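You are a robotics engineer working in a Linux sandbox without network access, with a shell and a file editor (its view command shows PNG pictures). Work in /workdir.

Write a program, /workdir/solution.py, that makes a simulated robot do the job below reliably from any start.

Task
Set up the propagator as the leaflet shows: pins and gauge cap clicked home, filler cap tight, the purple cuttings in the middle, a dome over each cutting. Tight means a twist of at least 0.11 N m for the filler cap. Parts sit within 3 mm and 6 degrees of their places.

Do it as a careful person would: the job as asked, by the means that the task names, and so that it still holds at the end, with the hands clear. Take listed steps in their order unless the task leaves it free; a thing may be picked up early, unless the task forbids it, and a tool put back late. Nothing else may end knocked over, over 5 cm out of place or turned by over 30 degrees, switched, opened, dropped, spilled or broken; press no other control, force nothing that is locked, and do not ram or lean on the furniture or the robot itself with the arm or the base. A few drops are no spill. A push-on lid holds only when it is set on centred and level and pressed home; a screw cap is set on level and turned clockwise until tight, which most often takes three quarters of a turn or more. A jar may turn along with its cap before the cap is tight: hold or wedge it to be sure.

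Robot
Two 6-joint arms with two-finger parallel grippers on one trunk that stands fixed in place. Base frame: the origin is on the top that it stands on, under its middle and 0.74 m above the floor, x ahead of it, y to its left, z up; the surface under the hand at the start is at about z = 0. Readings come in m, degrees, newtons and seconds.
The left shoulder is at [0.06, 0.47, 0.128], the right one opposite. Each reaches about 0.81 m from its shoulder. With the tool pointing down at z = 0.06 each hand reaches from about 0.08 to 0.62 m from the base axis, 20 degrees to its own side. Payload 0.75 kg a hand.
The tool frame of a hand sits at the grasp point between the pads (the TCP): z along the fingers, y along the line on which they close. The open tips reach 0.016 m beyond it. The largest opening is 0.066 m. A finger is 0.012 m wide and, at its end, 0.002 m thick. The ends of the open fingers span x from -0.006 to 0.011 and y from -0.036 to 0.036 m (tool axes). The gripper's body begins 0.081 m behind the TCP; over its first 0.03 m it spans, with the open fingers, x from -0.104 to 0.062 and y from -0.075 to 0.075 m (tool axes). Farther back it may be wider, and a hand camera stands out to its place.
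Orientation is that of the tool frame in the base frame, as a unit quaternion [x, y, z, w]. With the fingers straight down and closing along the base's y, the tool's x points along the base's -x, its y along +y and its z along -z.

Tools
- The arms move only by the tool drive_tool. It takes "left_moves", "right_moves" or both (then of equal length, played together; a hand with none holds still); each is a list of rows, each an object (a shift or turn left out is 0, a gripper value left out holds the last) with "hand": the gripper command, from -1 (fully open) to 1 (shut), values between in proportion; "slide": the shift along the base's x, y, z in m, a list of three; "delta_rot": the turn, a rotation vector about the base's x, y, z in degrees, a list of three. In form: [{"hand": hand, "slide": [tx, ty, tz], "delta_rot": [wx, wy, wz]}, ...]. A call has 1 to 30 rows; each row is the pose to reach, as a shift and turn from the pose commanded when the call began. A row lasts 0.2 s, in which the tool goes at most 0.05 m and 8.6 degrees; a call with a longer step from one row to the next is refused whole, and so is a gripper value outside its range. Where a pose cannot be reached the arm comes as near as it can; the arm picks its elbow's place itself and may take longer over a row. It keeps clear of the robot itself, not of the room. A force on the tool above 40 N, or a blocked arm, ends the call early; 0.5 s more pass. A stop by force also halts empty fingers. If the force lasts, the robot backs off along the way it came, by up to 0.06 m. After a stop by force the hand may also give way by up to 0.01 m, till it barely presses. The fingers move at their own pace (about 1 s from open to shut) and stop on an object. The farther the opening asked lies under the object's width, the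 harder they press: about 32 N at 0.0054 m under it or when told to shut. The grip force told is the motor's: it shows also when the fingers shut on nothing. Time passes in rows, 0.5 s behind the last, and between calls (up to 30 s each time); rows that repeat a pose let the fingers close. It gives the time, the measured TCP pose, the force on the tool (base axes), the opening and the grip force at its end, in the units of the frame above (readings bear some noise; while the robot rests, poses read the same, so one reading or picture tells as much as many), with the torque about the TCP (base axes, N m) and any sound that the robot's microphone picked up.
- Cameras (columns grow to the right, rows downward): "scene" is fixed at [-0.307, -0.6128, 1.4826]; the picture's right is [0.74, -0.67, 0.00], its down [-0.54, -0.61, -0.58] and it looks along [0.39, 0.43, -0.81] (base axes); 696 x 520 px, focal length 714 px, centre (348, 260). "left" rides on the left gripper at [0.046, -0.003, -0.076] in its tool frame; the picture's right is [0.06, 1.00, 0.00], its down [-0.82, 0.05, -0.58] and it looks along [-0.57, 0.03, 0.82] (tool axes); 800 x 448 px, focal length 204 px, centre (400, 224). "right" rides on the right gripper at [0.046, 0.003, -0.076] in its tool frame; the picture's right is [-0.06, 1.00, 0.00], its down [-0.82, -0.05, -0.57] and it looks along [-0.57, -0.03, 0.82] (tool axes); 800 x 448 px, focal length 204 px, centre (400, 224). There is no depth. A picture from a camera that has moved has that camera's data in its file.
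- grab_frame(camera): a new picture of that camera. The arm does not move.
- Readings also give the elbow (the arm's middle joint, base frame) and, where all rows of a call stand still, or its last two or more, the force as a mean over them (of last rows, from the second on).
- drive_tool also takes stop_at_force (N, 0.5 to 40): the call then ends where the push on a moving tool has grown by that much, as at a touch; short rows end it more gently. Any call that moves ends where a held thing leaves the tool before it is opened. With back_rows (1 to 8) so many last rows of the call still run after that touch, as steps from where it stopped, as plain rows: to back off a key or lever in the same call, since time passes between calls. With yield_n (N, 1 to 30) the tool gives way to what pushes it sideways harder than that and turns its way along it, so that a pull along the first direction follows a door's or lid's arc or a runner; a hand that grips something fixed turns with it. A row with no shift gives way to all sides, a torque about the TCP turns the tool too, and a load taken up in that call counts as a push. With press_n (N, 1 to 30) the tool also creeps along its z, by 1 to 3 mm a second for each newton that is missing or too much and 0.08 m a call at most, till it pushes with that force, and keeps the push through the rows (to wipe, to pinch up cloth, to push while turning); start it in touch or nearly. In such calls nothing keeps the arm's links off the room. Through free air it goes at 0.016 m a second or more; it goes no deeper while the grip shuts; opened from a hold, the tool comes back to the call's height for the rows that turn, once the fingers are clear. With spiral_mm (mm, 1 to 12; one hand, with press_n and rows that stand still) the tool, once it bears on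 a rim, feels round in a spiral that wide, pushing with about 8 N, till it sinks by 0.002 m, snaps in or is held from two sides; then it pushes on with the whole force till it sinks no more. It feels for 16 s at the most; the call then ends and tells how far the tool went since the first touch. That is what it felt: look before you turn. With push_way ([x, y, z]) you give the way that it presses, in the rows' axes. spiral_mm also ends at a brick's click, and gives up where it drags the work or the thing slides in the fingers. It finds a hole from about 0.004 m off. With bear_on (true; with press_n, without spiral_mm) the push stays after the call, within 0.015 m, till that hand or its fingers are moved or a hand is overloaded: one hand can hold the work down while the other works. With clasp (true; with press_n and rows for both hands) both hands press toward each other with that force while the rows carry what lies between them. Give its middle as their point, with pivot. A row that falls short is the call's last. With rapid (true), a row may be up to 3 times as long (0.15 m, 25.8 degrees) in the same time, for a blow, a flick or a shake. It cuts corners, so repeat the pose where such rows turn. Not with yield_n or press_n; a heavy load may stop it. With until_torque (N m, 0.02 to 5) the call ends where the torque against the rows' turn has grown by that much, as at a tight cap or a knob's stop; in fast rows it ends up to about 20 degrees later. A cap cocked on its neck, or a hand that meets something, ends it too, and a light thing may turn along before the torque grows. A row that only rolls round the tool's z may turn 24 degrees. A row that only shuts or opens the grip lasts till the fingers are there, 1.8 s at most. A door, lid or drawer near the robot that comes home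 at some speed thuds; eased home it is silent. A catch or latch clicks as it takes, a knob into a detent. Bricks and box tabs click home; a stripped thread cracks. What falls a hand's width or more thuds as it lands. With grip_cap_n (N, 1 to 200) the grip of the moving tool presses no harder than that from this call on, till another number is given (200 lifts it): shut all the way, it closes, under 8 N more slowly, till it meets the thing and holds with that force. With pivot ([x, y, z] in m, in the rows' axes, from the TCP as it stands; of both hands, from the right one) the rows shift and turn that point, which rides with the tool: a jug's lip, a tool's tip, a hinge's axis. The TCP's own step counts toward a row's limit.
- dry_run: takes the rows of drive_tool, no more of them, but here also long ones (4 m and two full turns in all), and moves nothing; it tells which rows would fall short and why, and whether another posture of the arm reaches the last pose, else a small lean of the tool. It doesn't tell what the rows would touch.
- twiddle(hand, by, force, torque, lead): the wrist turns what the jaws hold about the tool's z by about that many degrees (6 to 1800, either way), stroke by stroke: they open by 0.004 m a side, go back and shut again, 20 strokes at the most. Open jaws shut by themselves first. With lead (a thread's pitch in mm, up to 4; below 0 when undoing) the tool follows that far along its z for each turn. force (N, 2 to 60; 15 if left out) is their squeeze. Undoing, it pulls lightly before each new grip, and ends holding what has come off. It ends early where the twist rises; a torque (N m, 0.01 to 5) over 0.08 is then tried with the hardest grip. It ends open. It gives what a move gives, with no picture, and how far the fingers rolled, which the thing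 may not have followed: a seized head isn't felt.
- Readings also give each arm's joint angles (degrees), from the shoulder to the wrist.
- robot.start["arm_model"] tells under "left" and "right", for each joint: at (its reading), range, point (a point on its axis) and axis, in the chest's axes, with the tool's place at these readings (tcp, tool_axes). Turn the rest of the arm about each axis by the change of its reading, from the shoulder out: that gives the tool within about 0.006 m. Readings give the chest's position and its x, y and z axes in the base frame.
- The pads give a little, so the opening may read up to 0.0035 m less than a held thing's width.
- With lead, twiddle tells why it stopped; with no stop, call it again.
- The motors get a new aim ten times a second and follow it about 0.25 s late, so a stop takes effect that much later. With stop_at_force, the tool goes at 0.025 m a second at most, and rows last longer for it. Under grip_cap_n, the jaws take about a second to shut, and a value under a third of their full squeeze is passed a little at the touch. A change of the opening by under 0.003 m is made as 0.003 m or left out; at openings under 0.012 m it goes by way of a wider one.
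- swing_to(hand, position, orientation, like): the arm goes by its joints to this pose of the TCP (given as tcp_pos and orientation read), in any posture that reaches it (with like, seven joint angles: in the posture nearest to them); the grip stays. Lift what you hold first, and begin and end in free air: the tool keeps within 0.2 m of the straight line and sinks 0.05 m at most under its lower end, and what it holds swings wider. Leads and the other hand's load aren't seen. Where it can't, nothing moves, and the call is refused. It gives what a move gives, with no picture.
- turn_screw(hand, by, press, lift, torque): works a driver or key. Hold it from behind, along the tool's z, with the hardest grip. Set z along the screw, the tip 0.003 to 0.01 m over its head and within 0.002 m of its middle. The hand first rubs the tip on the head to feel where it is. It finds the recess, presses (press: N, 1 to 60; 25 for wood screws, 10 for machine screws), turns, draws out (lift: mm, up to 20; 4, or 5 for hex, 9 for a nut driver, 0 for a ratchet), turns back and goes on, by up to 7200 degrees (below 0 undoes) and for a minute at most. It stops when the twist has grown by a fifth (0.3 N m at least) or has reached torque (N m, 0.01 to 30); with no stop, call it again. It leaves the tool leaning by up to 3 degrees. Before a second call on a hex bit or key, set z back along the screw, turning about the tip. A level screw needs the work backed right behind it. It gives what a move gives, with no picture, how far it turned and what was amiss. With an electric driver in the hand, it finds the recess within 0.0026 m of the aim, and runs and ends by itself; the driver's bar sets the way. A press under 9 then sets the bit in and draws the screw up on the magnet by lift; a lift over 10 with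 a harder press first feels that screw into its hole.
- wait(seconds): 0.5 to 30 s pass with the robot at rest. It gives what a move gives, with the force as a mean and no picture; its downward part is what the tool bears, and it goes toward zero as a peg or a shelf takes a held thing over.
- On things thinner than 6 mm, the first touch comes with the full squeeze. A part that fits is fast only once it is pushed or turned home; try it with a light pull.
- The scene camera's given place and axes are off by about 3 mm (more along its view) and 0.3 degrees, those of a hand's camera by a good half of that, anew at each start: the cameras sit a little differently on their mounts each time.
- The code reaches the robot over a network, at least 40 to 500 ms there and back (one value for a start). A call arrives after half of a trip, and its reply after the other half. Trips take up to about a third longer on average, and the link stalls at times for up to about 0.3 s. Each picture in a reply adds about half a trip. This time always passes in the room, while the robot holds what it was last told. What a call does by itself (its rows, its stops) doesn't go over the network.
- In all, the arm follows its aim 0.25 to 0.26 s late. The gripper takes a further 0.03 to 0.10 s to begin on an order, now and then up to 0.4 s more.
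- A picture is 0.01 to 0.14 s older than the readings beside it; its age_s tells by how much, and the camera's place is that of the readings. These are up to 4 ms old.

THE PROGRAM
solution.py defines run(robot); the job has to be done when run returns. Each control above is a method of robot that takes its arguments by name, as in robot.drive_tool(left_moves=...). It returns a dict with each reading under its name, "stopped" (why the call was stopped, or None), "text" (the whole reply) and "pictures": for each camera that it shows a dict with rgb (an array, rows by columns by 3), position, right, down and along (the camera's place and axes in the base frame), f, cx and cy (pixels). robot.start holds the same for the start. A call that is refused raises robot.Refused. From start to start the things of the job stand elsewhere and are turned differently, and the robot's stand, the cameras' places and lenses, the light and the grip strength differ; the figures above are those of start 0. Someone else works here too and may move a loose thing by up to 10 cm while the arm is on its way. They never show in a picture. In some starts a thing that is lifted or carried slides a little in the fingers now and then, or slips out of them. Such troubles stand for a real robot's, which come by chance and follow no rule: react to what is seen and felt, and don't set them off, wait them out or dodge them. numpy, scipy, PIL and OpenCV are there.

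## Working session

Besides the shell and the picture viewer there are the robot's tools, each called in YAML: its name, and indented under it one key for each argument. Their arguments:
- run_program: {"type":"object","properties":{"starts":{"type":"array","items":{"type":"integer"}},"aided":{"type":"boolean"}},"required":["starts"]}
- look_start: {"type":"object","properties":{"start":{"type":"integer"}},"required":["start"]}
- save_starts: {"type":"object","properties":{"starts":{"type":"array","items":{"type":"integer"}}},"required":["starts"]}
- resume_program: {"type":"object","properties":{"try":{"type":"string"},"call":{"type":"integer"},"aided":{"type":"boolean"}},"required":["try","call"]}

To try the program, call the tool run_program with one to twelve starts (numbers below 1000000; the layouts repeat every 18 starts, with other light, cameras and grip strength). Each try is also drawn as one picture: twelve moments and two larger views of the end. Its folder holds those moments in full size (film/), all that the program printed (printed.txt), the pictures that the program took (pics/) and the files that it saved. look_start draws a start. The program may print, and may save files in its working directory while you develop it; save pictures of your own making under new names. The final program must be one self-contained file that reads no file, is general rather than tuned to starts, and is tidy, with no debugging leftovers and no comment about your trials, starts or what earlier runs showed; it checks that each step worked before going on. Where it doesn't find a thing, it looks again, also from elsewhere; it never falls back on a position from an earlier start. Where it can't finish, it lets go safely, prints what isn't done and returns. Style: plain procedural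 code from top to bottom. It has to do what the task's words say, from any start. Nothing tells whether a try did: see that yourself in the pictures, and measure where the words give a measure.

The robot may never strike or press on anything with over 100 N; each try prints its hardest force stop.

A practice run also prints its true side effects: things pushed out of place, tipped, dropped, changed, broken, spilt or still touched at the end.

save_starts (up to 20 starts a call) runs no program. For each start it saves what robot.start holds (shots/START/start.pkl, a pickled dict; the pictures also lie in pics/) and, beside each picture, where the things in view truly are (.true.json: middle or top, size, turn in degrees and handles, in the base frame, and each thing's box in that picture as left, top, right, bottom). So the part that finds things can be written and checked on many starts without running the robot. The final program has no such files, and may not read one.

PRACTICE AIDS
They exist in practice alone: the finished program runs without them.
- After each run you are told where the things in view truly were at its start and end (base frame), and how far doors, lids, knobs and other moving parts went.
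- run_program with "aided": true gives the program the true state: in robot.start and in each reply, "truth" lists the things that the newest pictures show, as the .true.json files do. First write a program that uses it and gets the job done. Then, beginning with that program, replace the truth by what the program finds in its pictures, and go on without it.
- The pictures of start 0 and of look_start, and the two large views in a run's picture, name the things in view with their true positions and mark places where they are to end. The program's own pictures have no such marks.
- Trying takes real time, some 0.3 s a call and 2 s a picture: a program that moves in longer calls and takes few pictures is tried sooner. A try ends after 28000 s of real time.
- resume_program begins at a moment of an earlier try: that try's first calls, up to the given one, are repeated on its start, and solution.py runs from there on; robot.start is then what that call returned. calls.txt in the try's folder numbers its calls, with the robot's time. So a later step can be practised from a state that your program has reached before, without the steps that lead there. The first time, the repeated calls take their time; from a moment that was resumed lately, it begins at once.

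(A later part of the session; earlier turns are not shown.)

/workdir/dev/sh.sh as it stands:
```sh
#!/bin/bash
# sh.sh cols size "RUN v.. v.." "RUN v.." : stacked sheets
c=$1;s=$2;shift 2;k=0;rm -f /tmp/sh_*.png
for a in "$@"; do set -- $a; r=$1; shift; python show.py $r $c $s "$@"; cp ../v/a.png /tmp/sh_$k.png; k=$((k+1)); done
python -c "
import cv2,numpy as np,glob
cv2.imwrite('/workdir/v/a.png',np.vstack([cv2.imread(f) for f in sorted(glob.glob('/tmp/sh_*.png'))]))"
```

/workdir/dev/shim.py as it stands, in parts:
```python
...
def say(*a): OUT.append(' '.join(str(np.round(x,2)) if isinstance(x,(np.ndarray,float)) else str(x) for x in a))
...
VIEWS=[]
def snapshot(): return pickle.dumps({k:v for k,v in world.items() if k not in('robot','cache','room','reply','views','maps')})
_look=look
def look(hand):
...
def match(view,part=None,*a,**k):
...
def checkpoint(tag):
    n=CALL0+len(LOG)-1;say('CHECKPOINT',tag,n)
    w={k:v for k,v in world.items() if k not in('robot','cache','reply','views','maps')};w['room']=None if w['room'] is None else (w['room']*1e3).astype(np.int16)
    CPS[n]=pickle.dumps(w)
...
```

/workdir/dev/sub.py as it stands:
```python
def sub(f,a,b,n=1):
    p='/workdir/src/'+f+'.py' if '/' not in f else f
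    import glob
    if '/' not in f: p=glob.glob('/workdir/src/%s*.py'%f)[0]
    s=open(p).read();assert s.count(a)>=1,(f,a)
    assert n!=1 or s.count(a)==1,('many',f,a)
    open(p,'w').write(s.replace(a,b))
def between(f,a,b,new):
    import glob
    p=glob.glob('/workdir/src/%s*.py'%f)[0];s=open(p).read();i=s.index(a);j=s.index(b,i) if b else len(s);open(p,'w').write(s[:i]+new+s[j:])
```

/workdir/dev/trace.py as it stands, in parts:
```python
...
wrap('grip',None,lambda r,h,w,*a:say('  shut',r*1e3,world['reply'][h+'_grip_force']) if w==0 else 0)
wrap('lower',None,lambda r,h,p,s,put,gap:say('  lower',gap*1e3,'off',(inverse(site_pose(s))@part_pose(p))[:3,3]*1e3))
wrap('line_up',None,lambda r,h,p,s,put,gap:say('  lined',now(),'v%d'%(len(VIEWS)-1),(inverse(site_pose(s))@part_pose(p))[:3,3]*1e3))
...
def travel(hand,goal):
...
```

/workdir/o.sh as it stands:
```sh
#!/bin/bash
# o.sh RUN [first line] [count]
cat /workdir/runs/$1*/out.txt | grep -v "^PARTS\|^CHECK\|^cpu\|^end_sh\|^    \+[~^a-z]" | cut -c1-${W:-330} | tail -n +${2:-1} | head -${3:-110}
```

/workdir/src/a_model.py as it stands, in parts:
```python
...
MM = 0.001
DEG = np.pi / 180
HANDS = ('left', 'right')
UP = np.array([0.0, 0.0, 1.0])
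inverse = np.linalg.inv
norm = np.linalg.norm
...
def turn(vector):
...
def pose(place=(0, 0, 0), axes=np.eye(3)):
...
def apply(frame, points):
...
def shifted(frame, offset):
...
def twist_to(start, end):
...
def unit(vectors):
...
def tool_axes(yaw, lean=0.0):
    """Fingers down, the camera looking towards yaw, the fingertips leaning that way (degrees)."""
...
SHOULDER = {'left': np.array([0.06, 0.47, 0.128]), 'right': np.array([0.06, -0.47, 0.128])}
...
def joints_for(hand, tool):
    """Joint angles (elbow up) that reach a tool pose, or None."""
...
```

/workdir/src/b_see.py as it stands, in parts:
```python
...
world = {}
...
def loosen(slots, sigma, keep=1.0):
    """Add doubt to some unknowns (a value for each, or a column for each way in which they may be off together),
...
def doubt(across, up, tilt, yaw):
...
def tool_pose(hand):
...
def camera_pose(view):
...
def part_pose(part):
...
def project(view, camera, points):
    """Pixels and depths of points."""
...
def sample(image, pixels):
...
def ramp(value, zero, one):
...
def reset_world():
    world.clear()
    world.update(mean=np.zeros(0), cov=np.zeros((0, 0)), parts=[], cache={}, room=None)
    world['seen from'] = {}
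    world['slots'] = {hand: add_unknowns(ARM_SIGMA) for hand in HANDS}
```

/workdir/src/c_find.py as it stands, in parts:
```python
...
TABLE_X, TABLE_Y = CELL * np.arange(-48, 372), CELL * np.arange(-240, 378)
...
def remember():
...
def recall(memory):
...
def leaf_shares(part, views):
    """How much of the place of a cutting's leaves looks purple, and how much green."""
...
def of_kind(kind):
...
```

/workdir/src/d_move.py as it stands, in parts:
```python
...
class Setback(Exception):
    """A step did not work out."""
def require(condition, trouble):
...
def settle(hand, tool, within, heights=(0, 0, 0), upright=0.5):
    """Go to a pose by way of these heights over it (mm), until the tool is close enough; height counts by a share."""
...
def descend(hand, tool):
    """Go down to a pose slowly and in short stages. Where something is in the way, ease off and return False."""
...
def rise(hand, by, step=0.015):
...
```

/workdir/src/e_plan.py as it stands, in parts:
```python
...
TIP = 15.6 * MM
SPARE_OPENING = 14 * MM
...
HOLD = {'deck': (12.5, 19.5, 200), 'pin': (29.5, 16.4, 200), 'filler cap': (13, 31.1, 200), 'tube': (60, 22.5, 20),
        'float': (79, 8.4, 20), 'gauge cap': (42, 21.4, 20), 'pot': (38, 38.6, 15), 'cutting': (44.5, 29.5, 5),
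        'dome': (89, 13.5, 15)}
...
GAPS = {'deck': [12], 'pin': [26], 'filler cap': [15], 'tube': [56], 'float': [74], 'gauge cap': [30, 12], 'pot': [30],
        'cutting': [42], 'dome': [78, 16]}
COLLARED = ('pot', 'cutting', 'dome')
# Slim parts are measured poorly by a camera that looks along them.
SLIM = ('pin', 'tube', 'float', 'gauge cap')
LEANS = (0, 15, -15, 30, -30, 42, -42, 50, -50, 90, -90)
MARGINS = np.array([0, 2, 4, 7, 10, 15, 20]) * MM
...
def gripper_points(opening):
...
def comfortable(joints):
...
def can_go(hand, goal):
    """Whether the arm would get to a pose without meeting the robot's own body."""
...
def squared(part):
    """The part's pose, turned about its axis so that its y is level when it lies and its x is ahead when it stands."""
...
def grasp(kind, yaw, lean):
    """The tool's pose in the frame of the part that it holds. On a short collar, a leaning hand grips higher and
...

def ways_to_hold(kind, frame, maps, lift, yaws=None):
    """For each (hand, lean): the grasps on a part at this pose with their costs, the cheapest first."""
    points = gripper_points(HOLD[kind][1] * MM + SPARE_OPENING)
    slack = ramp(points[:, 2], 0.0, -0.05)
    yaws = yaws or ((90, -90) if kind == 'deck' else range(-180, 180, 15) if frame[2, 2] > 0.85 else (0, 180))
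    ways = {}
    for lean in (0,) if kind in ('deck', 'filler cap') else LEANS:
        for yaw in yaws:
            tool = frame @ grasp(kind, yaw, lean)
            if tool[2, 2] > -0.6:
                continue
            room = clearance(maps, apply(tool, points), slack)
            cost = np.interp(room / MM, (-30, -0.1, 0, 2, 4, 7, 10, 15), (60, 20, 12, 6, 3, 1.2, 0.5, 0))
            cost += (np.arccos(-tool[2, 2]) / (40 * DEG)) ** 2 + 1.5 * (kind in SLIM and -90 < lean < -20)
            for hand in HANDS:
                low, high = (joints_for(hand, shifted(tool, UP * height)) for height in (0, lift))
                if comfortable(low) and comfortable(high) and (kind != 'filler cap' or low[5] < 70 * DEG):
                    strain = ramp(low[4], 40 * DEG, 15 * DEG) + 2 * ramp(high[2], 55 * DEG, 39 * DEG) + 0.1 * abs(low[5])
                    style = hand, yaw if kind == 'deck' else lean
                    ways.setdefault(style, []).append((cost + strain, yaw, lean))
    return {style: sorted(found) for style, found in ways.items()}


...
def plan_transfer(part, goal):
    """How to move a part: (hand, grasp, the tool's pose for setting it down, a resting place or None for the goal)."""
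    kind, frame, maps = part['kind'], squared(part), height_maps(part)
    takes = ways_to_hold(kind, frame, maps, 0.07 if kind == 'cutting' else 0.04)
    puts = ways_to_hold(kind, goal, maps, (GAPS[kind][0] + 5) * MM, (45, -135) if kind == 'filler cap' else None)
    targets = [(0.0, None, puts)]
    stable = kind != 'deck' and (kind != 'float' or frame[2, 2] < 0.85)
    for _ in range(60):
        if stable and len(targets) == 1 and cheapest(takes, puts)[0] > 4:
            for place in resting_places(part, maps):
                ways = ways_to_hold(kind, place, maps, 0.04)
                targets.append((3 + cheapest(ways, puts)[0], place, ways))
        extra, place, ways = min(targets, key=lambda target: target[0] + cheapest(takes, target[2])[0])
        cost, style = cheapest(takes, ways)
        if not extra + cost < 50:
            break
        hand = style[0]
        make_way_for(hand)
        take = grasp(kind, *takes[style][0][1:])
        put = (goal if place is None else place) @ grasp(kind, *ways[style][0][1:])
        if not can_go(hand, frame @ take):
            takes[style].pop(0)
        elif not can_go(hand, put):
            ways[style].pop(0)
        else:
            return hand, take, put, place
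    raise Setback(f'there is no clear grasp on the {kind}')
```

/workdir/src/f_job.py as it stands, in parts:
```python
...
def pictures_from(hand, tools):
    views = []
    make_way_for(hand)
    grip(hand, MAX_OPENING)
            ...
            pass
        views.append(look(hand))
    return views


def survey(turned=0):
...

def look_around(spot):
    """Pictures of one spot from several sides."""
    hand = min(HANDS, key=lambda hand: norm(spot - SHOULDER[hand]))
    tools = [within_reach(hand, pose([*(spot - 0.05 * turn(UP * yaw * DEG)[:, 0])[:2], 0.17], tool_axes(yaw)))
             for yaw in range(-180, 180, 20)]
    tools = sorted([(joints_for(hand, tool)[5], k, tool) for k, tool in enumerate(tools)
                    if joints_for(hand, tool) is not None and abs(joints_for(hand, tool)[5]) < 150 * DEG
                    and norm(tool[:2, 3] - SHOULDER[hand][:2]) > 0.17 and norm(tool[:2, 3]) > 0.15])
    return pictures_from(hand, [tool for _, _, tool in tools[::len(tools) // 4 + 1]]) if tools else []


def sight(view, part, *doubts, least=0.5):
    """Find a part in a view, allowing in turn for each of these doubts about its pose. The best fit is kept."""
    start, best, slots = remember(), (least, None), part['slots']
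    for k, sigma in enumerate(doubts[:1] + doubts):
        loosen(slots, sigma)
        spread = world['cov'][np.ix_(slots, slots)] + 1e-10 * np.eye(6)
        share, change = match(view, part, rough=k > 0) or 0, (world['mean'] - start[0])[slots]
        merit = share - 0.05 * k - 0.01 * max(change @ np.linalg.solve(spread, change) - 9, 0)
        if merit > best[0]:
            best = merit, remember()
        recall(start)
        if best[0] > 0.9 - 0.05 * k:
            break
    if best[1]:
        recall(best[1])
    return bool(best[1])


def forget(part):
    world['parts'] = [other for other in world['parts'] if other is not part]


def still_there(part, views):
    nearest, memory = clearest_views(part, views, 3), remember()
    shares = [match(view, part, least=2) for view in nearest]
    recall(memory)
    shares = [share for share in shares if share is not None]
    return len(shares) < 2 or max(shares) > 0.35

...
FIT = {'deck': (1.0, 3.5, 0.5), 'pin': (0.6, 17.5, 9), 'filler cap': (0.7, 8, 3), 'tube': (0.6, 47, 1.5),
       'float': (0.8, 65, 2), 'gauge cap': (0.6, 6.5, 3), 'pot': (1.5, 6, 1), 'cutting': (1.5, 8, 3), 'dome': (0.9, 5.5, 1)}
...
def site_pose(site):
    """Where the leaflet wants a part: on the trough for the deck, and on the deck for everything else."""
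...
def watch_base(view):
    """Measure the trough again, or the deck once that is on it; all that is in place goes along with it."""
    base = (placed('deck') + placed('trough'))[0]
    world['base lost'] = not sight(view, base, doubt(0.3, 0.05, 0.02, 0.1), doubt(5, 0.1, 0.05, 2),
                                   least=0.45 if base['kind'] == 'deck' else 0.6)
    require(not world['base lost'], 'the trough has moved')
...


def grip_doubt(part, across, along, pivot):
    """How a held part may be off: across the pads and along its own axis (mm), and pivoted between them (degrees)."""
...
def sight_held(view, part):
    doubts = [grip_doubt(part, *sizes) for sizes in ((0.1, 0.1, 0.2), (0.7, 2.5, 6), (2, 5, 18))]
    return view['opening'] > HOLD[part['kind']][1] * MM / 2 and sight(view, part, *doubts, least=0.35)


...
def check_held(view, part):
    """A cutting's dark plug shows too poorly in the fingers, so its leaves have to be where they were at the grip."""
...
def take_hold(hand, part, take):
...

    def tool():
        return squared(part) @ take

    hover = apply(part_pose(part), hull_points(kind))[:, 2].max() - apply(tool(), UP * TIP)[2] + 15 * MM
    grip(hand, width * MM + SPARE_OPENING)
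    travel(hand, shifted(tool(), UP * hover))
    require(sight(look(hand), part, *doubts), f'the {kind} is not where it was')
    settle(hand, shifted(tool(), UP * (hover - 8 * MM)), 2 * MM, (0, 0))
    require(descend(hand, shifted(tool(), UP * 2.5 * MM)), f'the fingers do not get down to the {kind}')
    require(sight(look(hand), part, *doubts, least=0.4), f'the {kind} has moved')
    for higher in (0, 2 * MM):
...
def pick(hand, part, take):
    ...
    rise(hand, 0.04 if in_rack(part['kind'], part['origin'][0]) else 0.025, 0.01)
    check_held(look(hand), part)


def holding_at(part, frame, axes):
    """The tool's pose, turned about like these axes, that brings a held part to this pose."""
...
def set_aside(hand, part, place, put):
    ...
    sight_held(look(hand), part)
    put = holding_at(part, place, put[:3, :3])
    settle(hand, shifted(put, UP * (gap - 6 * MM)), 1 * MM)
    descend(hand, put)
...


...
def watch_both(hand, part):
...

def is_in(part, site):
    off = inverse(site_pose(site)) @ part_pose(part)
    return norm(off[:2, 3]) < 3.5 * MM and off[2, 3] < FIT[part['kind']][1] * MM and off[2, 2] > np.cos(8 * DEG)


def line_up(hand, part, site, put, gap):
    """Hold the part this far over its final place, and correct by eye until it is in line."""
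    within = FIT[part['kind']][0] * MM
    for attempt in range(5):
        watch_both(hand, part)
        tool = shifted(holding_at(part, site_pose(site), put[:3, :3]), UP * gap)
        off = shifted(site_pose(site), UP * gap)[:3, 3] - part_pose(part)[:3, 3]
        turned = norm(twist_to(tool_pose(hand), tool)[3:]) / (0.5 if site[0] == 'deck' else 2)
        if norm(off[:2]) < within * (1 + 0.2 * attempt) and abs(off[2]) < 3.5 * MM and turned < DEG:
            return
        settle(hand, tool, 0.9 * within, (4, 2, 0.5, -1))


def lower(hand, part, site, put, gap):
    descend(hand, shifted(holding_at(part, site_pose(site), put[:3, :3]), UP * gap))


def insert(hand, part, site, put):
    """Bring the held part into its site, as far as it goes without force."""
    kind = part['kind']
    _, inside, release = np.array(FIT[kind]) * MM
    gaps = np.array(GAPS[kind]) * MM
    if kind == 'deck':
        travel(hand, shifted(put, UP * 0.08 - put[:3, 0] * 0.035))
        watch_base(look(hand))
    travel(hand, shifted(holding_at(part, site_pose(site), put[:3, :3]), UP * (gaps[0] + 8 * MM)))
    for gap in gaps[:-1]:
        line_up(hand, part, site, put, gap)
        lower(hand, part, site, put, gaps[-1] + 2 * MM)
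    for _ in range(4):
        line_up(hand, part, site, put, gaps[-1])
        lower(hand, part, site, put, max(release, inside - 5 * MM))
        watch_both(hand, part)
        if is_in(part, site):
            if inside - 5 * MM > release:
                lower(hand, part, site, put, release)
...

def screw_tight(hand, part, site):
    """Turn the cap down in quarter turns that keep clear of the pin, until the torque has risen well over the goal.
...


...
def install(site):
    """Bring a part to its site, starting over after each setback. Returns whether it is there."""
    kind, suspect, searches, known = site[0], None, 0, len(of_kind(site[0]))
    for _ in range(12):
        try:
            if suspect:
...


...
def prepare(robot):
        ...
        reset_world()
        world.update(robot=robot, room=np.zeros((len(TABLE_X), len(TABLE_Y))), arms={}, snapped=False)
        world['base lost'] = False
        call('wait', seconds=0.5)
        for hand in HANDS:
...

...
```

View /workdir/v/a.png

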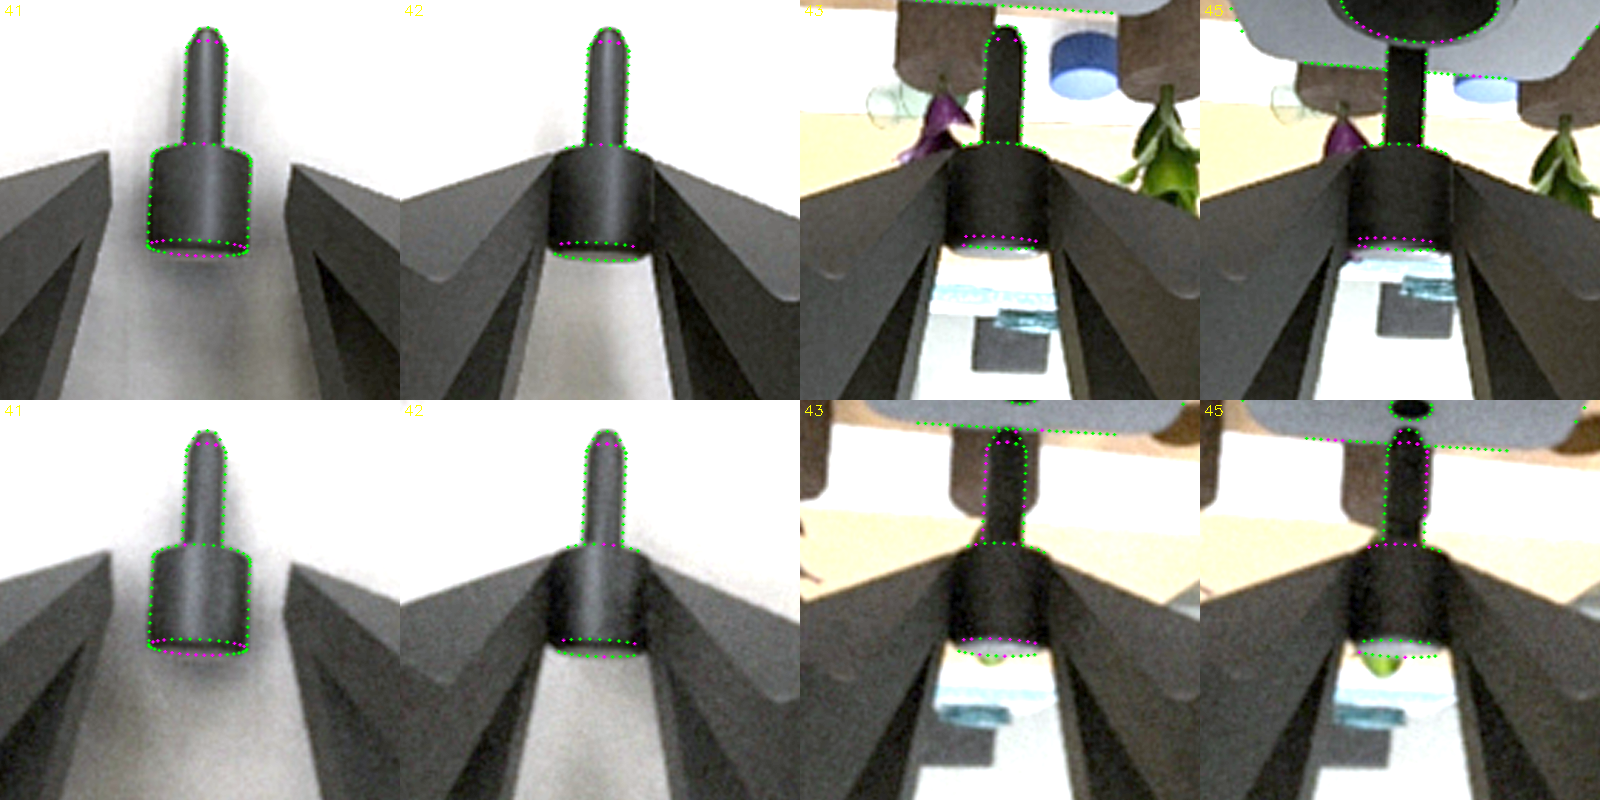

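```bash
cd /workdir/dev; export OPENBLAS_NUM_THREADS=1; G=1.2 ./sh.sh 2 800 "027_start4 51:deck,pin 55:deck,pin"; cd ..; for s in 1 3; do echo "### $s"; W=150 ./o.sh 027_start$s 1 500 | awk '/INSTALL \(.cutting/{p=1} /INSTALL \(.dome/{p=0} p' | grep -v "dry_run\|lower\|lined" | head -48; done
```

```text
### 1
== INSTALL ('cutting', -87, -8.2, 'green')
PLAN 696 v123 cutting@[451 357  50] left take yaw-45 tilt0 put yaw-63 tilt0 
  shut 25.1 4.1
  v129 leaves 0.99 [ 1 -3]
  MISFIT 734 v130 cutting [0.28 0.02 0.01] [0.   0.98]
== INSTALL ('cutting', -29, -8.2, 'purple')
PLAN 736 v131 cutting@[304 375  53] left take yaw-15 tilt1 put yaw-78 tilt0 
  shut 24.9 4.3
  MISFIT 773 v138 cutting [0.07 0.02 0.01] [0.87 0.  ]
== INSTALL ('cutting', 29, -8.2, 'purple')
PLAN 778 v139 cutting@[173 365  52] left take yaw0 tilt15 put yaw-63 tilt15 
  v139 see cutting [-1, -1, -1] FAIL [0. 0. 0.] [0. 0. 0.]
!! 782 v139 the cutting is not where it was; trying again
SEARCH 784 v140 cutting {}
  after search ['cutting@[239 370  53]', 'cutting@[347 219  93]', 'cutting@[344 161  93]', 'cutting@[173 366  54]'] []
PLAN 797 v142 cutting@[173 366  54] left take yaw0 tilt15 put yaw-63 tilt15 
  v142 see cutting [-1, -1, -1] FAIL [0. 0. 0.] [0. 0. 0.]
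!! 801 v142 the cutting is not where it was; trying again
SEARCH 803 v143 cutting {}
  after search ['cutting@[239 370  53]', 'cutting@[347 219  93]', 'cutting@[344 161  93]', 'cutting@[172 366  52]'] []
PLAN 816 v145 cutting@[172 366  52] left take yaw0 tilt14 put yaw-63 tilt15 
  v145 see cutting [-1, -1, -1] FAIL [0. 0. 0.] [0. 0. 0.]
!! 820 v145 the cutting is not where it was; trying again
SEARCH 822 v146 cutting {}
  after search ['cutting@[239 370  53]', 'cutting@[347 219  93]', 'cutting@[344 161  93]', 'cutting@[172 366  53]'] []
PLAN 835 v148 cutting@[172 366  53] left take yaw0 tilt15 put yaw-63 tilt15 
  v148 see cutting [-1, -1, -1] FAIL [0. 0. 0.] [0. 0. 0.]
!! 839 v148 the cutting is not where it was; trying again
SEARCH 841 v149 cutting {}
  after search ['cutting@[239 370  53]', 'cutting@[347 219  93]', 'cutting@[344 161  93]', 'cutting@[172 364  53]'] []
PLAN 855 v151 cutting@[172 364  53] left take yaw0 tilt14 put yaw-63 tilt15 
  v151 see cutting [-1, -1, -1] FAIL [0. 0. 0.] [0. 0. 0.]
!! 859 v151 the cutting is not where it was; trying again
SEARCH 861 v152 cutting {}
  after search ['cutting@[239 370  53]', 'cutting@[347 219  93]', 'cutting@[344 161  93]', 'cutting@[171 365  53]'] []
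PLAN 875 v154 cutting@[171 365  53] left take yaw149 tilt3 put yaw-93 tilt0 
  shut 25.3 4.3
  v157 leaves 0.97 [1 3]
  MISFIT 914 v161 cutting [0.24 0.05 0.01] [0.89 0.  ]
== INSTALL ('cutting', 87, -8.2, 'green')
PLAN 916 v162 cutting@[239 370  53] left take yaw-90 tilt0 put yaw-93 tilt0 
  shut 24.9 5.3
  MISFIT 954 v169 cutting [0.08 0.01 0.  ] [0.   0.97]
### 3
== INSTALL ('cutting', -87, -8.2, 'green')
PLAN 725 v131 cutting@[320 444  53] left take yaw0 tilt0 put yaw-57 tilt0 
  shut 24.8 3.8
  MISFIT 762 v138 cutting [0.51 0.06 0.01] [0.   0.98]
== INSTALL ('cutting', -29, -8.2, 'purple')
PLAN 764 v139 cutting@[387 441  53] left take yaw0 tilt0 put yaw-72 tilt0 
  shut 24.8 3.6
  v143 leaves 0.93 [-1 -4]
  v144 leaves 0.93 [-1 -4]
  v145 leaves 0.93 [-1 -3]
  MISFIT 801 v146 cutting [0.23 0.04 0.01] [0.91 0.  ]
== INSTALL ('cutting', 29, -8.2, 'purple')
PLAN 803 v147 cutting@[182 447  51] left take yaw0 tilt14 put yaw-42 tilt14 
  v147 see cutting [-1, -1, -1] FAIL [0. 0. 0.] [0. 0. 0.]
!! 807 v147 the cutting is not where it was; trying again
SEARCH 809 v148 cutting {}
  after search ['cutting@[329 225  93]', 'cutting@[326 283  93]', 'cutting@[452 438  53]'] ['cutting']
SEARCH 809 v148 cutting {'turned': 25}
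  after search ['cutting@[329 225  93]', 'cutting@[326 283  93]', 'cutting@[453 438  53]', 'cutting@[182 447  50]'] []
PLAN 899 v176 cutting@[182 447  50] left take yaw0 tilt14 put yaw-42 tilt14 
  v176 see cutting [-1, -1, -1] FAIL [0. 0. 0.] [0. 0. 0.]
!! 903 v176 the cutting is not where it was; trying again
SEARCH 905 v177 cutting {}
  after search ['cutting@[329 225  93]', 'cutting@[326 283  93]', 'cutting@[453 438  53]'] ['cutting']
SEARCH 905 v177 cutting {'turned': 50}
  after search ['cutting@[329 225  93]', 'cutting@[326 283  93]', 'cutting@[453 438  53]', 'cutting@[182 446  50]'] []
PLAN 995 v205 cutting@[182 446  50] left take yaw0 tilt14 put yaw-42 tilt14 
  v205 see cutting [-1, -1, -1] FAIL [0. 0. 0.] [0. 0. 0.]
!! 999 v205 the cutting is not where it was; trying again
SEARCH 1001 v206 cutting {}
  after search ['cutting@[329 225  93]', 'cutting@[326 283  93]', 'cutting@[453 438  53]'] ['cutting']
!! 1001 v205 the cutting cannot be put in its place
```

View /workdir/v/a.png

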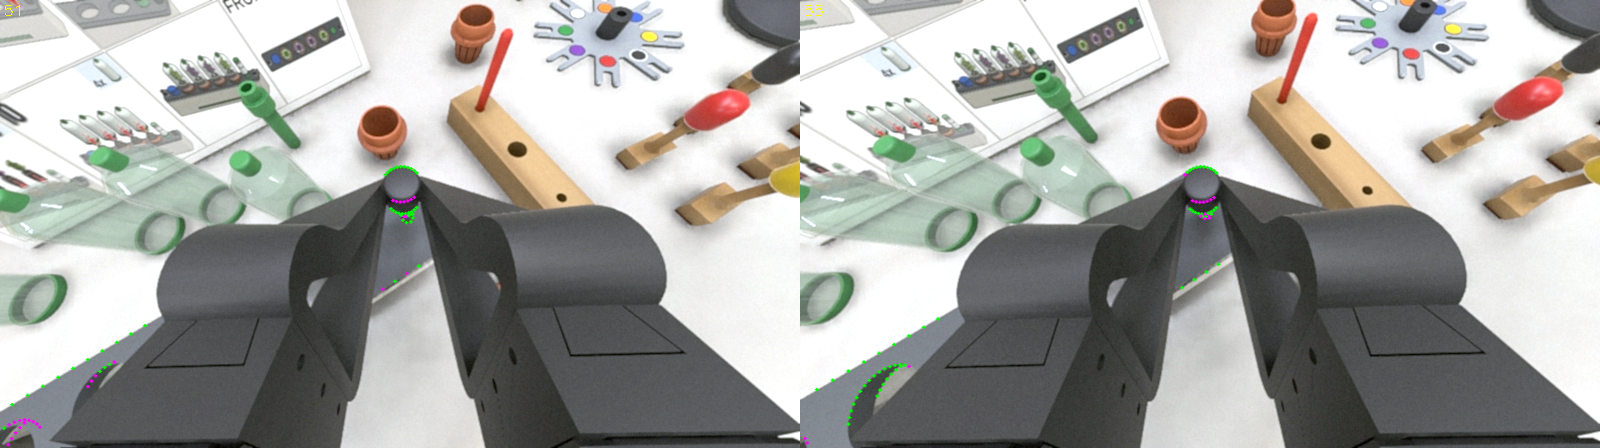

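```bash
cd /workdir/dev; export OPENBLAS_NUM_THREADS=1; G=1.2 ./sh.sh 2 700 "027_start1 139:cutting 154:cutting" "027_start3 147:cutting 148:cutting"; python tx.py 027_start3 0 803-806; grep -A3 "INSTALL ('filler" ../runs/027_start8/out.txt | cut -c1-400
```

```text
804 drive_tool l {'grip_cap_n': 200} t 1299.7 [0.3297, 0.2215, 0.1887] [0.6, 0.8, 0.009, 0.007] F [-1.7, 0.7, -7.2] M [-0.17, -0.31, -0.01] w 0.0439 []
805 drive_tool l {} t 1303.6 [0.1886, 0.4488, 0.1295] [0.016, 0.992, 0.003, -0.127] F [-0.3, -0.6, 6.4] M [0.08, 0.34, -0.03] w 0.0439 []
806 wait l {'seconds': 0.5} t 1304.9 [0.1885, 0.4488, 0.1292] [0.016, 0.992, 0.003, -0.127] F [-1.1, 0.5, 5.2] M [0.05, 0.36, -0.06] w 0.0439 []
== INSTALL ('filler cap', -134, 15.5)
   [255 dry_run] left hand would fall short: row 16, 17, 18 (row 16: the arm would meet the robot's body; short by 0.013 m and 0.0 degrees; no clear posture reaches the last pose from here; it does with the tool turned by [13.0, 8.0, 0.0] degrees about the base axes)
   [256 dry_run] left hand would fall short: row 15, 16, 17, 18 (row 15: the arm would meet the robot's body; short by 0.01 m and 0.0 degrees; no clear posture reaches the last pose from here; it does with the tool turned by [21.0, 21.0, -1.0] degrees about the base axes)
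   [257 dry_run] left hand would fall short: row 17, 18 (row 17: the arm would meet the robot's body; short by 0.004 m and 0.0 degrees; no clear posture reaches the last pose from here; it does with the tool turned by [7.0, 13.0, 0.0] degrees about the base axes)
```

View /workdir/v/a.png

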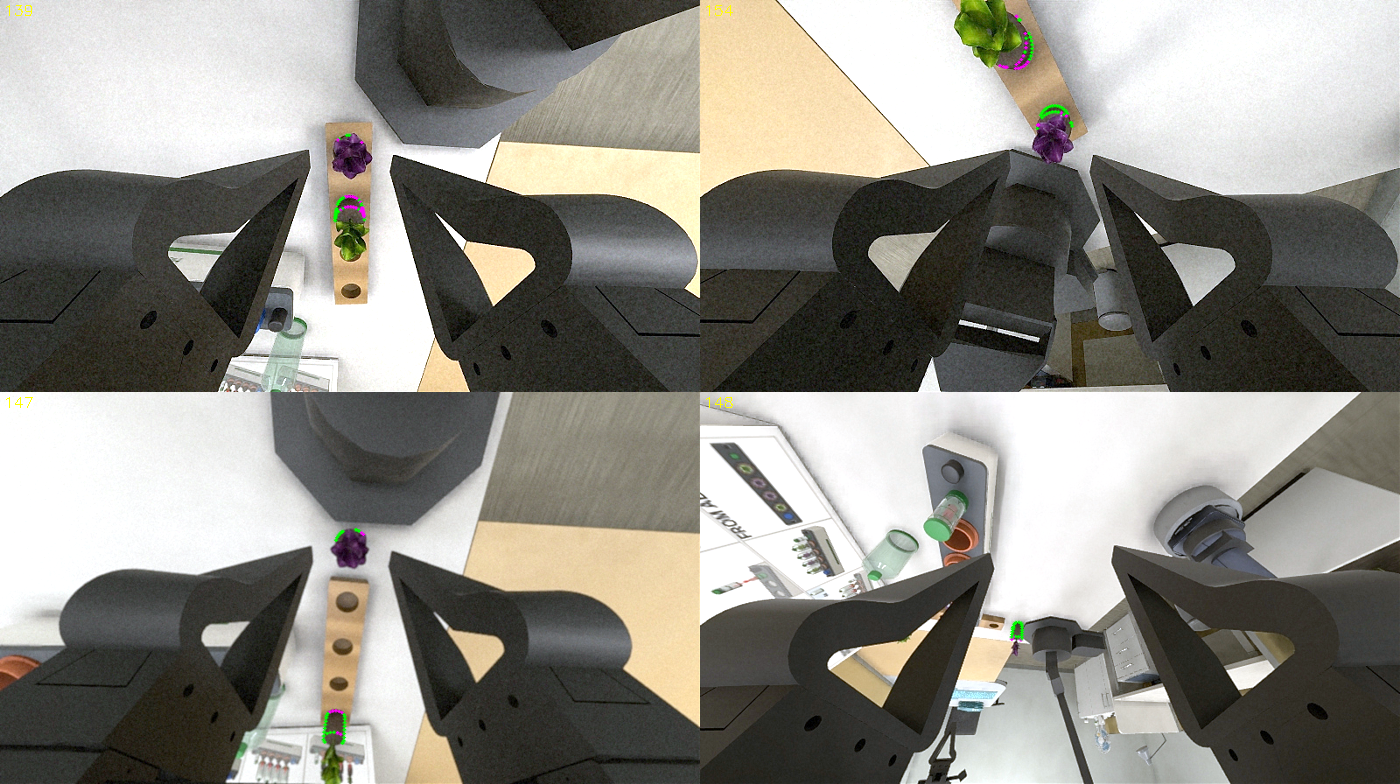

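```bash
cd /workdir; W=130 ./o.sh 027_start1 1 600 | awk '/INSTALL \(.dome/{p=1} p' | grep -v "dry_run\|shut" | head -70; for s in 1 3; do W=130 ./o.sh 027_start$s 1 600 | awk '/INSTALL \(.filler/{p=1} /INSTALL \(.float/{p=0} /INSTALL \(.gauge/{p=1} /INSTALL \(.cutt/{p=0} p' | grep "MISFIT\|screwed\|snap\|held\|PLAN"; done
```

```text
== INSTALL ('dome', -87, 18.6)
PLAN 956 v170 dome@[430 207  46] left take yaw-29 tilt0 put yaw-48 tilt0 
  lined 977 v174 [ 0.35  0.24 80.02]
  lower 18.0 off [-0.12 -0.43 18.03]
  lined 984 v175 [-0.3  -0.41 17.56]
  lower 1.0 off [0.18 0.12 1.57]
  v176 held dome [0.66, 0.66, 0.8, 0.7]  [-9.  -1.   2.1] [ 0.7 -5.1  0.1]
  lined 997 v178 [ 0.69 -0.89 13.79]
  BLOCKED 999 [-1.4, 1.4, -0.3]
  lower 1.0 off [1.26 0.95 9.73]
  lined 1004 v180 [ 0.11 -0.7  17.13]
  BLOCKED 1007 [0.3, 0.7, 1.9]
  lower 1.0 off [ 1.81  1.81 10.44]
  lined 1018 v183 [ 0.02  0.09 16.63]
  BLOCKED 1021 [-5.0, 5.6, -4.3]
  lower 1.0 off [ 0.93  1.21 11.05]
!! 1024 v184 the dome does not go in; trying again
  v185 held dome [0.14, 0.14, 0.58, 0.6]  [11.   1.2  4.6] [-0.6  7.6 -0.3]
SEARCH 1033 v186 dome {}
  after search ['dome@[449  70  46]', 'dome@[455 -33  46]', 'dome@[475 288  46]', 'dome@[431 206  45]'] []
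PLAN 1048 v190 dome@[431 206  45] left take yaw-30 tilt0 put yaw-48 tilt0 
  v192 held dome [0.64, 0.69, 0.68, 0.65]  [ 0.8 -0.7 -1.7] [ 0.4 -0.  -0. ]
  lined 1069 v194 [ 0.13 -0.32 80.87]
  lower 18.0 off [ 0.3  -0.09 18.36]
  lined 1076 v195 [ 0.11 -0.11 17.96]
  lower 1.0 off [0.37 0.26 1.33]
  MISFIT 1085 v197 dome [0.74 0.1  0.6 ] 
== INSTALL ('dome', -29, 18.6)
PLAN 1087 v198 dome@[449  70  46] left take yaw-44 tilt14 put yaw-48 tilt14 
  v201 held dome [0.59, 0.56, 0.56, 0.55]  [0.2 0.1 0.3] [-0.1  0.   0. ]
  v203 held dome [0.55, 0.55, 0.53, 0.54]  [-0.  -0.  -0.1] [-0.   0.1  0. ]
  lined 1113 v203 [ 0.36 -0.92 78.27]
  lower 18.0 off [ 0.17  1.08 18.88]
  lined 1131 v206 [-0.54 -0.45 13.98]
  lower 1.0 off [0.02 0.12 2.55]
  MISFIT 1139 v208 dome [0.46 0.63 0.78] 
== INSTALL ('dome', 29, 18.6)
PLAN 1141 v209 dome@[455 -33  46] left take yaw-45 tilt29 put yaw-48 tilt29 
  lined 1162 v213 [-0.05  0.12 79.59]
  lower 18.0 off [ 0.64 -0.51 18.91]
  lined 1169 v214 [ 0.24 -0.66 18.17]
  lower 1.0 off [ 0.06 -0.6   1.71]
  v215 held dome [0.82, 0.82, 0.9, 0.86]  [-3.5 -1.2  2. ] [ 0.9 -2.1 -0.3]
  lined 1187 v218 [ 0.76 -0.35 16.52]
  lower 1.0 off [0.82 0.31 1.32]
  MISFIT 1196 v220 dome [ 1.   -0.85  0.85] 
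== INSTALL ('dome', 87, 18.6)
PLAN 1198 v221 dome@[475 288  46] left take yaw-29 tilt14 put yaw-63 tilt14 
  v224 held dome [0.51, 0.51, 0.53, 0.53]  [0.4 0.1 0.1] [-0.1  0.2  0. ]
  v225 held dome [0.46, 0.46, 0.5, 0.52]  [-0.1  0.1  0.1] [-0.1 -0.1  0. ]
  lined 1219 v225 [ 0.11 -0.18 79.74]
  lower 18.0 off [ 0.26 -0.36 17.68]
  lined 1226 v226 [ 0.18 -0.24 17.21]
  lower 1.0 off [1.07 0.31 1.7 ]
  MISFIT 1235 v228 dome [0.42 0.55 0.94] 
PLAN 278 v60 filler cap@[252 474   8] left take yaw30 tilt0 put yaw-48 tilt0 
  v63 held filler cap [0.97, 0.97, 0.98]  [ 0.4 -0.   1.2] [-0.5  2.6  0. ]
  screwed 56 0.0 [0.08, 0.1, 0.16, 0.2, 0.56, 0.39]
  MISFIT 395 v66 filler cap [ 0.12 -0.39  0.26] 
PLAN 397 v67 tube@[188 114  36] left take yaw-75 tilt14 put yaw-78 tilt14 
  v69 held tube [0.62, 0.96, 0.96]  [-0.5  0.   3.6] [-0.1 -1.1  0. ]
  MISFIT 438 v74 tube [0.32 0.75 0.23] 
PLAN 481 v82 gauge cap@[450 419  11] ax[ 0.96 -0.27 -0.03] left take yaw-15 tilt1 put yaw-30 tilt0 via [0.067 0.089 0.011]
  v85 held gauge cap [0.75, 0.75, 0.86, 0.86]  [-0.3  0.1  3.6] [ 0.1 -4.3 -0.1]
PLAN 511 v86 gauge cap@[90 76 11] ax[ 0.87 -0.5   0.  ] left take yaw-30 tilt40 put yaw-18 tilt49 
   [557 drive_tool] heard: snap
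  MISFIT 561 v95 gauge cap [ 1.06 -0.28  0.71] 
PLAN 563 v96 pot@[ 264 -104   20] left take yaw-59 tilt30 put yaw-78 tilt30 
  MISFIT 594 v102 pot [1.31 0.59 0.3 ] 
PLAN 597 v103 pot@[ 404 -140   20] right take yaw-30 tilt42 put yaw-123 tilt41 
  MISFIT 628 v109 pot [0.83 1.07 0.2 ] 
PLAN 630 v110 pot@[ 560 -112   20] right take yaw60 tilt30 put yaw56 tilt29 
  MISFIT 659 v115 pot [1.2  0.74 0.23] 
PLAN 661 v116 pot@[ 132 -136   20] right take yaw75 tilt14 put yaw-93 tilt15 
  MISFIT 693 v122 pot [0.98 1.3  0.19] 
PLAN 308 v67 filler cap@[ 38 287   8] left take yaw-89 tilt0 put yaw-41 tilt0 
  screwed 56 0.05 [0.09, 0.15, 0.17, 0.19, 0.48, 0.35]
  MISFIT 427 v73 filler cap [0.12 0.61 0.79] 
PLAN 430 v74 tube@[ 383 -201   36] right take yaw0 tilt30 put yaw92 tilt29 
  MISFIT 465 v80 tube [0.71 0.24 0.08] 
PLAN 505 v88 gauge cap@[456 579  11] ax[ 0.97  0.23 -0.02] left take yaw13 tilt1 put yaw-30 tilt0 via [0.067 0.093 0.011]
  v90 held gauge cap [0.54, 0.55, 0.54, 0.54]  [ 0.1  0.3 -0.8] [0.  0.2 0.2]
PLAN 530 v92 gauge cap@[90 80 11] ax[ 0.87 -0.5   0.  ] left take yaw-30 tilt40 put yaw-102 tilt50 
  v95 held gauge cap [0.57, 0.57, 0.78, 0.72]  [ 0.1  0.7 -2.7] [-0.5 -2.3  0.6]
   [585 drive_tool] heard: snap
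  MISFIT 589 v102 gauge cap [ 1.47 -0.19  1.25] 
PLAN 591 v103 pot@[433 109  20] left take yaw-29 tilt0 put yaw-57 tilt0 
  MISFIT 623 v109 pot [1.05 0.68 0.27] 
PLAN 625 v110 pot@[334 -49  20] left take yaw-59 tilt15 put yaw-42 tilt15 
  MISFIT 655 v116 pot [0.21 0.3  0.55] 
PLAN 657 v117 pot@[167 -40  20] left take yaw-74 tilt0 put yaw-42 tilt0 
  v119 held pot [0.82, 0.82, 0.82]  [-1.2 -0.1  1.6] [-0.  -0.6 -0. ]
  v121 held pot [0.65, 0.65, 0.77, 0.8]  [ 1.8 -0.1 -0.4] [ 0.2  1.6 -0. ]
  MISFIT 688 v123 pot [0.15 1.08 0.11] 
PLAN 691 v124 pot@[ 461 -201   20] right take yaw120 tilt29 put yaw-102 tilt30 
  MISFIT 722 v130 pot [0.37 1.59 0.09] 
```

```bash
cd /workdir/dev; python - <<'E'
from sub import *
# ---- planning
sub('e_',"""def ways_to_hold(kind, frame, maps, lift, yaws=None):
    \"\"\"For each (hand, lean): the grasps on a part at this pose with their costs, the cheapest first.\"\"\"
    points = gripper_points(HOLD[kind][1] * MM + SPARE_OPENING)
    slack = ramp(points[:, 2], 0.0, -0.05)
    yaws = yaws or ((90, -90) if kind == 'deck' else range(-180, 180, 15) if frame[2, 2] > 0.85 else (0, 180))
    ways = {}
    for lean in (0,) if kind in ('deck', 'filler cap') else LEANS:
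        for yaw in yaws:
            tool = frame @ grasp(kind, yaw, lean)
""","""def off_the_table(tool):
    \"\"\"The tool's pose, raised as far as the fingertips need.\"\"\"
    return shifted(tool, UP * max(0.8 * MM - apply(tool, [[-1 * MM, 0, TIP], [8 * MM, 0, TIP]])[:, 2].min(), 0))


def ways_to_hold(kind, frame, maps, lift, screwing=False):
    \"\"\"For each (hand, lean): the grasps on a part at this pose with their costs, the cheapest first.
    Grasps like those that were tried in vain cost more.\"\"\"
    points = gripper_points(HOLD[kind][1] * MM + SPARE_OPENING)
    slack = ramp(points[:, 2], 0.0, -0.05)
    yaws = (90, -90) if kind == 'deck' else range(-180, 180, 15) if frame[2, 2] > 0.85 else (0, 180)
    ways = {}
    for lean in (0,) if kind == 'deck' or screwing else LEANS:
        for yaw in (45, -135) if screwing else yaws:
            tool = off_the_table(frame @ grasp(kind, yaw, lean))
""")
sub('e_',"""            cost += (np.arccos(-tool[2, 2]) / (40 * DEG)) ** 2 + 1.5 * (kind in SLIM and -90 < lean < -20)
""","""            cost += (np.arccos(-tool[2, 2]) / (40 * DEG)) ** 2
            cost += POOR_VIEW.get(kind, 0) * np.interp(lean, (-90, -50, -15, 0, 15, 30), (0, 1, 1, 0.4, 0.2, 0))
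            cost += 1.5 * sum(norm(twist_to(tool, tried) * [10, 10, 10, 1, 1, 1]) < 0.5 for tried in world['tried'])
""")
sub('e_',"(kind != 'filler cap' or low[5] < 70 * DEG)","not (screwing and low[5] > 70 * DEG)")
sub('e_',"""# Slim parts are measured poorly by a camera that looks along them.
SLIM = ('pin', 'tube', 'float', 'gauge cap')
""","""# The cost of a grasp in which the camera looks along the part, and so measures it poorly.
POOR_VIEW = {'pin': 3, 'tube': 3, 'float': 4, 'gauge cap': 3, 'cutting': 0.5}
""")
sub('e_',"(45, -135) if kind == 'filler cap' else None)","kind == 'filler cap')")
sub('e_',"""        if not can_go(hand, frame @ take):
            takes[style].pop(0)
        elif not can_go(hand, put):
            ways[style].pop(0)
        else:
            return""","""        if not can_go(hand, off_the_table(frame @ take)):
            takes[style].pop(0)
        elif not can_go(hand, off_the_table(put)):
            ways[style].pop(0)
        else:
            world['tried'] += [frame @ take, put]
            return""")
# ---- looking
between('f_',"def look_around(spot):","def forget(part):",'''def look_around(spot):
    """Pictures of one spot from four sides, as far as the nearer arm gets there."""
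    hand, stations = min(HANDS, key=lambda hand: norm(spot - SHOULDER[hand])), []
    ways = [turn(UP * bearing * DEG)[:, 0] for bearing in range(0, 360, 30)]
    around = spot + np.mgrid[-1:2:2, -1:2:2, -1:2:2].reshape(3, -1).T * 0.015
    for offset, yaw in [(reach * way, yaw) for reach in (0.05, 0.1, 0.16) for way in ways for yaw in range(0, 360, 30)]:
        tool = pose([*(spot + offset)[:2], 0.17], tool_axes(yaw))
        joints = joints_for(hand, tool)
        if comfortable(joints) and min(norm((tool[:3, 3] - foot)[:2]) for foot in (SHOULDER[hand], 0)) > 0.17:
            view = dict(world['open view'][hand], joints=joints)
            camera = camera_pose(view)
            if sample(view['free'], project(view, camera, around)[0]).all():
                stations.append((camera[:2, 3] - spot[:2], joints[5], tool))
    chosen = {min(range(len(stations)), key=lambda k: norm(stations[k][0] - 0.13 * way[:2]) + 0.01 * abs(stations[k][1]))
              for way in ways[::3] if stations}
    return pictures_from(hand, [stations[k][2] for k in sorted(chosen, key=lambda k: stations[k][1])])


def sight(view, part, *doubts, least=0.5, caution=0.05):
    """Find a part in a view, allowing in turn for each of these doubts about its pose. The best fit is kept,
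    but one that needs the larger doubts has to be better by the caution."""
    start, best, slots = remember(), (least, None), part['slots']
    for k, sigma in enumerate(doubts[:1] + doubts):
        handicap = 0.05 * k + (caution - 0.05) * (k > 1)
        if best[0] > 0.95 - handicap:
            break
        loosen(slots, sigma)
        spread = world['cov'][np.ix_(slots, slots)] + 1e-10 * np.eye(6)
        share, change = match(view, part, rough=k > 0) or 0, (world['mean'] - start[0])[slots]
        merit = share - handicap - 0.01 * max(change @ np.linalg.solve(spread, change) - 9, 0)
        if merit > best[0]:
            best = merit, remember()
        recall(start)
    if best[1]:
        recall(best[1])
    return bool(best[1])


''')
sub('f_',"""        views.append(look(hand))
    return views
""","""        views.append(look(hand))
        world['open view'][hand] = views[-1]
    return views
""")
sub('b_',"""    world.update(mean=np.zeros(0), cov=np.zeros((0, 0)), parts=[], cache={}, room=None)
    world['seen from'] = {}
""","""    world.update(mean=np.zeros(0), cov=np.zeros((0, 0)), parts=[], cache={}, arms={}, tried=[], snapped=False)
    world.update({'seen from': {}, 'open view': {}, 'base lost': False})
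""")
sub('f_',"""        world.update(robot=robot, room=np.zeros((len(TABLE_X), len(TABLE_Y))), arms={}, snapped=False)
        world['base lost'] = False
""","""        world.update(robot=robot, room=np.zeros((len(TABLE_X), len(TABLE_Y))))
""")
sub('f_',"""not sight(view, base, doubt(0.3, 0.05, 0.02, 0.1), doubt(5, 0.1, 0.05, 2),
                                   least=0.45 if base['kind'] == 'deck' else 0.6)""","""not sight(view, base, doubt(0.3, 0.05, 0.02, 0.1), doubt(1.5, 0.5, 0.05, 0.5),
                                   doubt(5, 0.1, 0.05, 2), least=0.45 if base['kind'] == 'deck' else 0.6)""")
sub('f_',"""    doubts = [grip_doubt(part, *sizes) for sizes in ((0.1, 0.1, 0.2), (0.7, 2.5, 6), (2, 5, 18))]
    return view['opening'] > HOLD[part['kind']][1] * MM / 2 and sight(view, part, *doubts, least=0.35)
""","""    doubts = [grip_doubt(part, *sizes) for sizes in ((0.1, 0.1, 0.2), (0.7, 2.5, 6), (1.5, 6, 18))]
    return view['opening'] > HOLD[part['kind']][1] * MM / 2 and sight(view, part, *doubts, least=0.3, caution=0.2)
""")
sub('f_',"""    def tool():
        return squared(part) @ take

""","""    def tool():
        return off_the_table(squared(part) @ take)

    def is_there(least):
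        view = look(hand)
        return sight(view, part, *doubts, least=least) or kind == 'cutting' and leaf_shares(part, [view]).max() > 0.7

""")
sub('f_',"require(sight(look(hand), part, *doubts), f'the {kind} is not where it was')","require(is_there(0.5), f'the {kind} is not where it was')")
sub('f_',"require(sight(look(hand), part, *doubts, least=0.4), f'the {kind} has moved')","require(is_there(0.4), f'the {kind} has moved')")
sub('f_',"""    check_held(look(hand), part)


def holding_at""","""    require(world['reply'][hand + '_width'] > HOLD[part['kind']][1] * MM / 2, f'the {part["kind"]} has slipped out')
    if part['kind'] != 'float':
        check_held(look(hand), part)


def holding_at""")
sub('f_',"    put = holding_at(part, place, put[:3, :3])\n    settle","    put = off_the_table(holding_at(part, place, put[:3, :3]))\n    settle")
between('f_',"def is_in(part, site):","def screw_tight(",'''def is_in(part, site):
    off = inverse(site_pose(site)) @ part_pose(part)
    return norm(off[:2, 3]) < 3.5 * MM and off[2, 3] < FIT[part['kind']][1] * MM and off[2, 2] > np.cos(8 * DEG)


def line_up(hand, part, site, put, offset):
    """Hold the part at this offset from its final place, and correct by eye until it is there."""
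    within = FIT[part['kind']][0] * MM
    for attempt in range(5):
        watch_both(hand, part)
        tool = shifted(holding_at(part, site_pose(site), put[:3, :3]), offset)
        off = site_pose(site)[:3, 3] + offset - part_pose(part)[:3, 3]
        turned = norm(twist_to(tool_pose(hand), tool)[3:]) / (0.5 if site[0] == 'deck' else 2)
        if norm(off[:2]) < within * (1 + 0.2 * attempt) and abs(off[2]) < 3.5 * MM and turned < DEG:
            return
        settle(hand, tool, 0.9 * within, (4, 2, 0.5, -1))


def lower(hand, part, site, put, offset):
    descend(hand, shifted(holding_at(part, site_pose(site), put[:3, :3]), offset))


def insert(hand, part, site, put):
    """Bring the held part into its site, as far as it goes without force. If it catches, lift it and try again,
    also a little to each side: first along the camera's line of sight, where the eye is least sure."""
    kind = part['kind']
    _, inside, release = np.array(FIT[kind]) * MM
    gaps = np.array(GAPS[kind]) * MM
    if kind == 'deck':
        travel(hand, shifted(put, UP * 0.08 - put[:3, 0] * 0.035))
        watch_base(look(hand))
    travel(hand, shifted(holding_at(part, site_pose(site), put[:3, :3]), UP * (gaps[0] + 8 * MM)))
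    for gap in gaps[:-1]:
        line_up(hand, part, site, put, UP * gap)
        lower(hand, part, site, put, UP * (gaps[-1] + 2 * MM))
    across = 1.7 * MM * unit(put[:3, 1] * [1, 1, 0])
    along = np.cross(UP, across)
    for aside in (0 * UP, 0 * UP, along, -along, across, -across):
        line_up(hand, part, site, put, UP * gaps[-1] + aside)
        lower(hand, part, site, put, UP * max(release, inside - 5 * MM) + aside)
        watch_both(hand, part)
        if is_in(part, site):
            if inside - 5 * MM > release:
                lower(hand, part, site, put, UP * release + aside)
            if part_pose(part)[2, 3] < site_pose(site)[2, 3] + release + 7 * MM:
                return
        rise(hand, site_pose(site)[2, 3] + gaps[-1] + 2 * MM - part_pose(part)[2, 3], 0.01)
    raise Setback(f'the {kind} does not go in')


''')
sub('f_',"""    kind, suspect, searches, known = site[0], None, 0, len(of_kind(site[0]))
""","""    kind, suspect, searches, known = site[0], None, 0, len(of_kind(site[0]))
    world['tried'] = []
""")
sub('/workdir/dev/trace.py',"say('  lower',gap*1e3,","say('  lower',np.round(gap*1e3),")
sub('/workdir/dev/shim.py',"('robot','cache','room','reply','views','maps')","('robot','cache','room','reply','views','maps','open view')")
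sub('/workdir/dev/shim.py',"w['room']=None if","w['open view']={h:dict(v,rgb=None) for h,v in w['open view'].items()};w['room']=None if")
E
grep -n "world\['room'\]" ../src/*.py | head; grep -n "fingertips_over" -A8 ../src/f_job.py | head -14
```

```text
../src/c_find.py:320:    world['room'] = np.maximum(carved_heights(views), leaflet_heights(views))
../src/e_plan.py:48:    heights = world['room'].astype(np.float32)
../src/f_job.py:103:        world['room'][around] = np.minimum(world['room'][around], RACK_HEIGHT * in_rack(part['kind'], own_pose(part)))
328:def fingertips_over(part, last_hand):
329-    """The hand and the tool's pose with which the shut fingertips rest on top of a part."""
330-    kind, maps = part['kind'], height_maps(part)
331-    top = shifted(squared(part), UP * (HEIGHT[kind] - HOLD[kind][0] * MM + TIP - PINCH[2]))
332-    ways = [(cost + abs(lean) / 15 + (hand != last_hand), hand, yaw, lean)
333-            for (hand, _), found in ways_to_hold(kind, top, maps, 0.02).items() for cost, yaw, lean in found[:2]]
334-    for _, hand, yaw, lean in sorted(ways):
335-        make_way_for(hand)
336-        if can_go(hand, top @ grasp(kind, yaw, lean)):
--
343:    hand, axes = fingertips_over(part, hand)
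344-
345-    def touching(frame):
346-        return pose(apply(frame, UP * HEIGHT[part['kind']]) - axes @ [PINCH[0], 0, TIP], axes)
```

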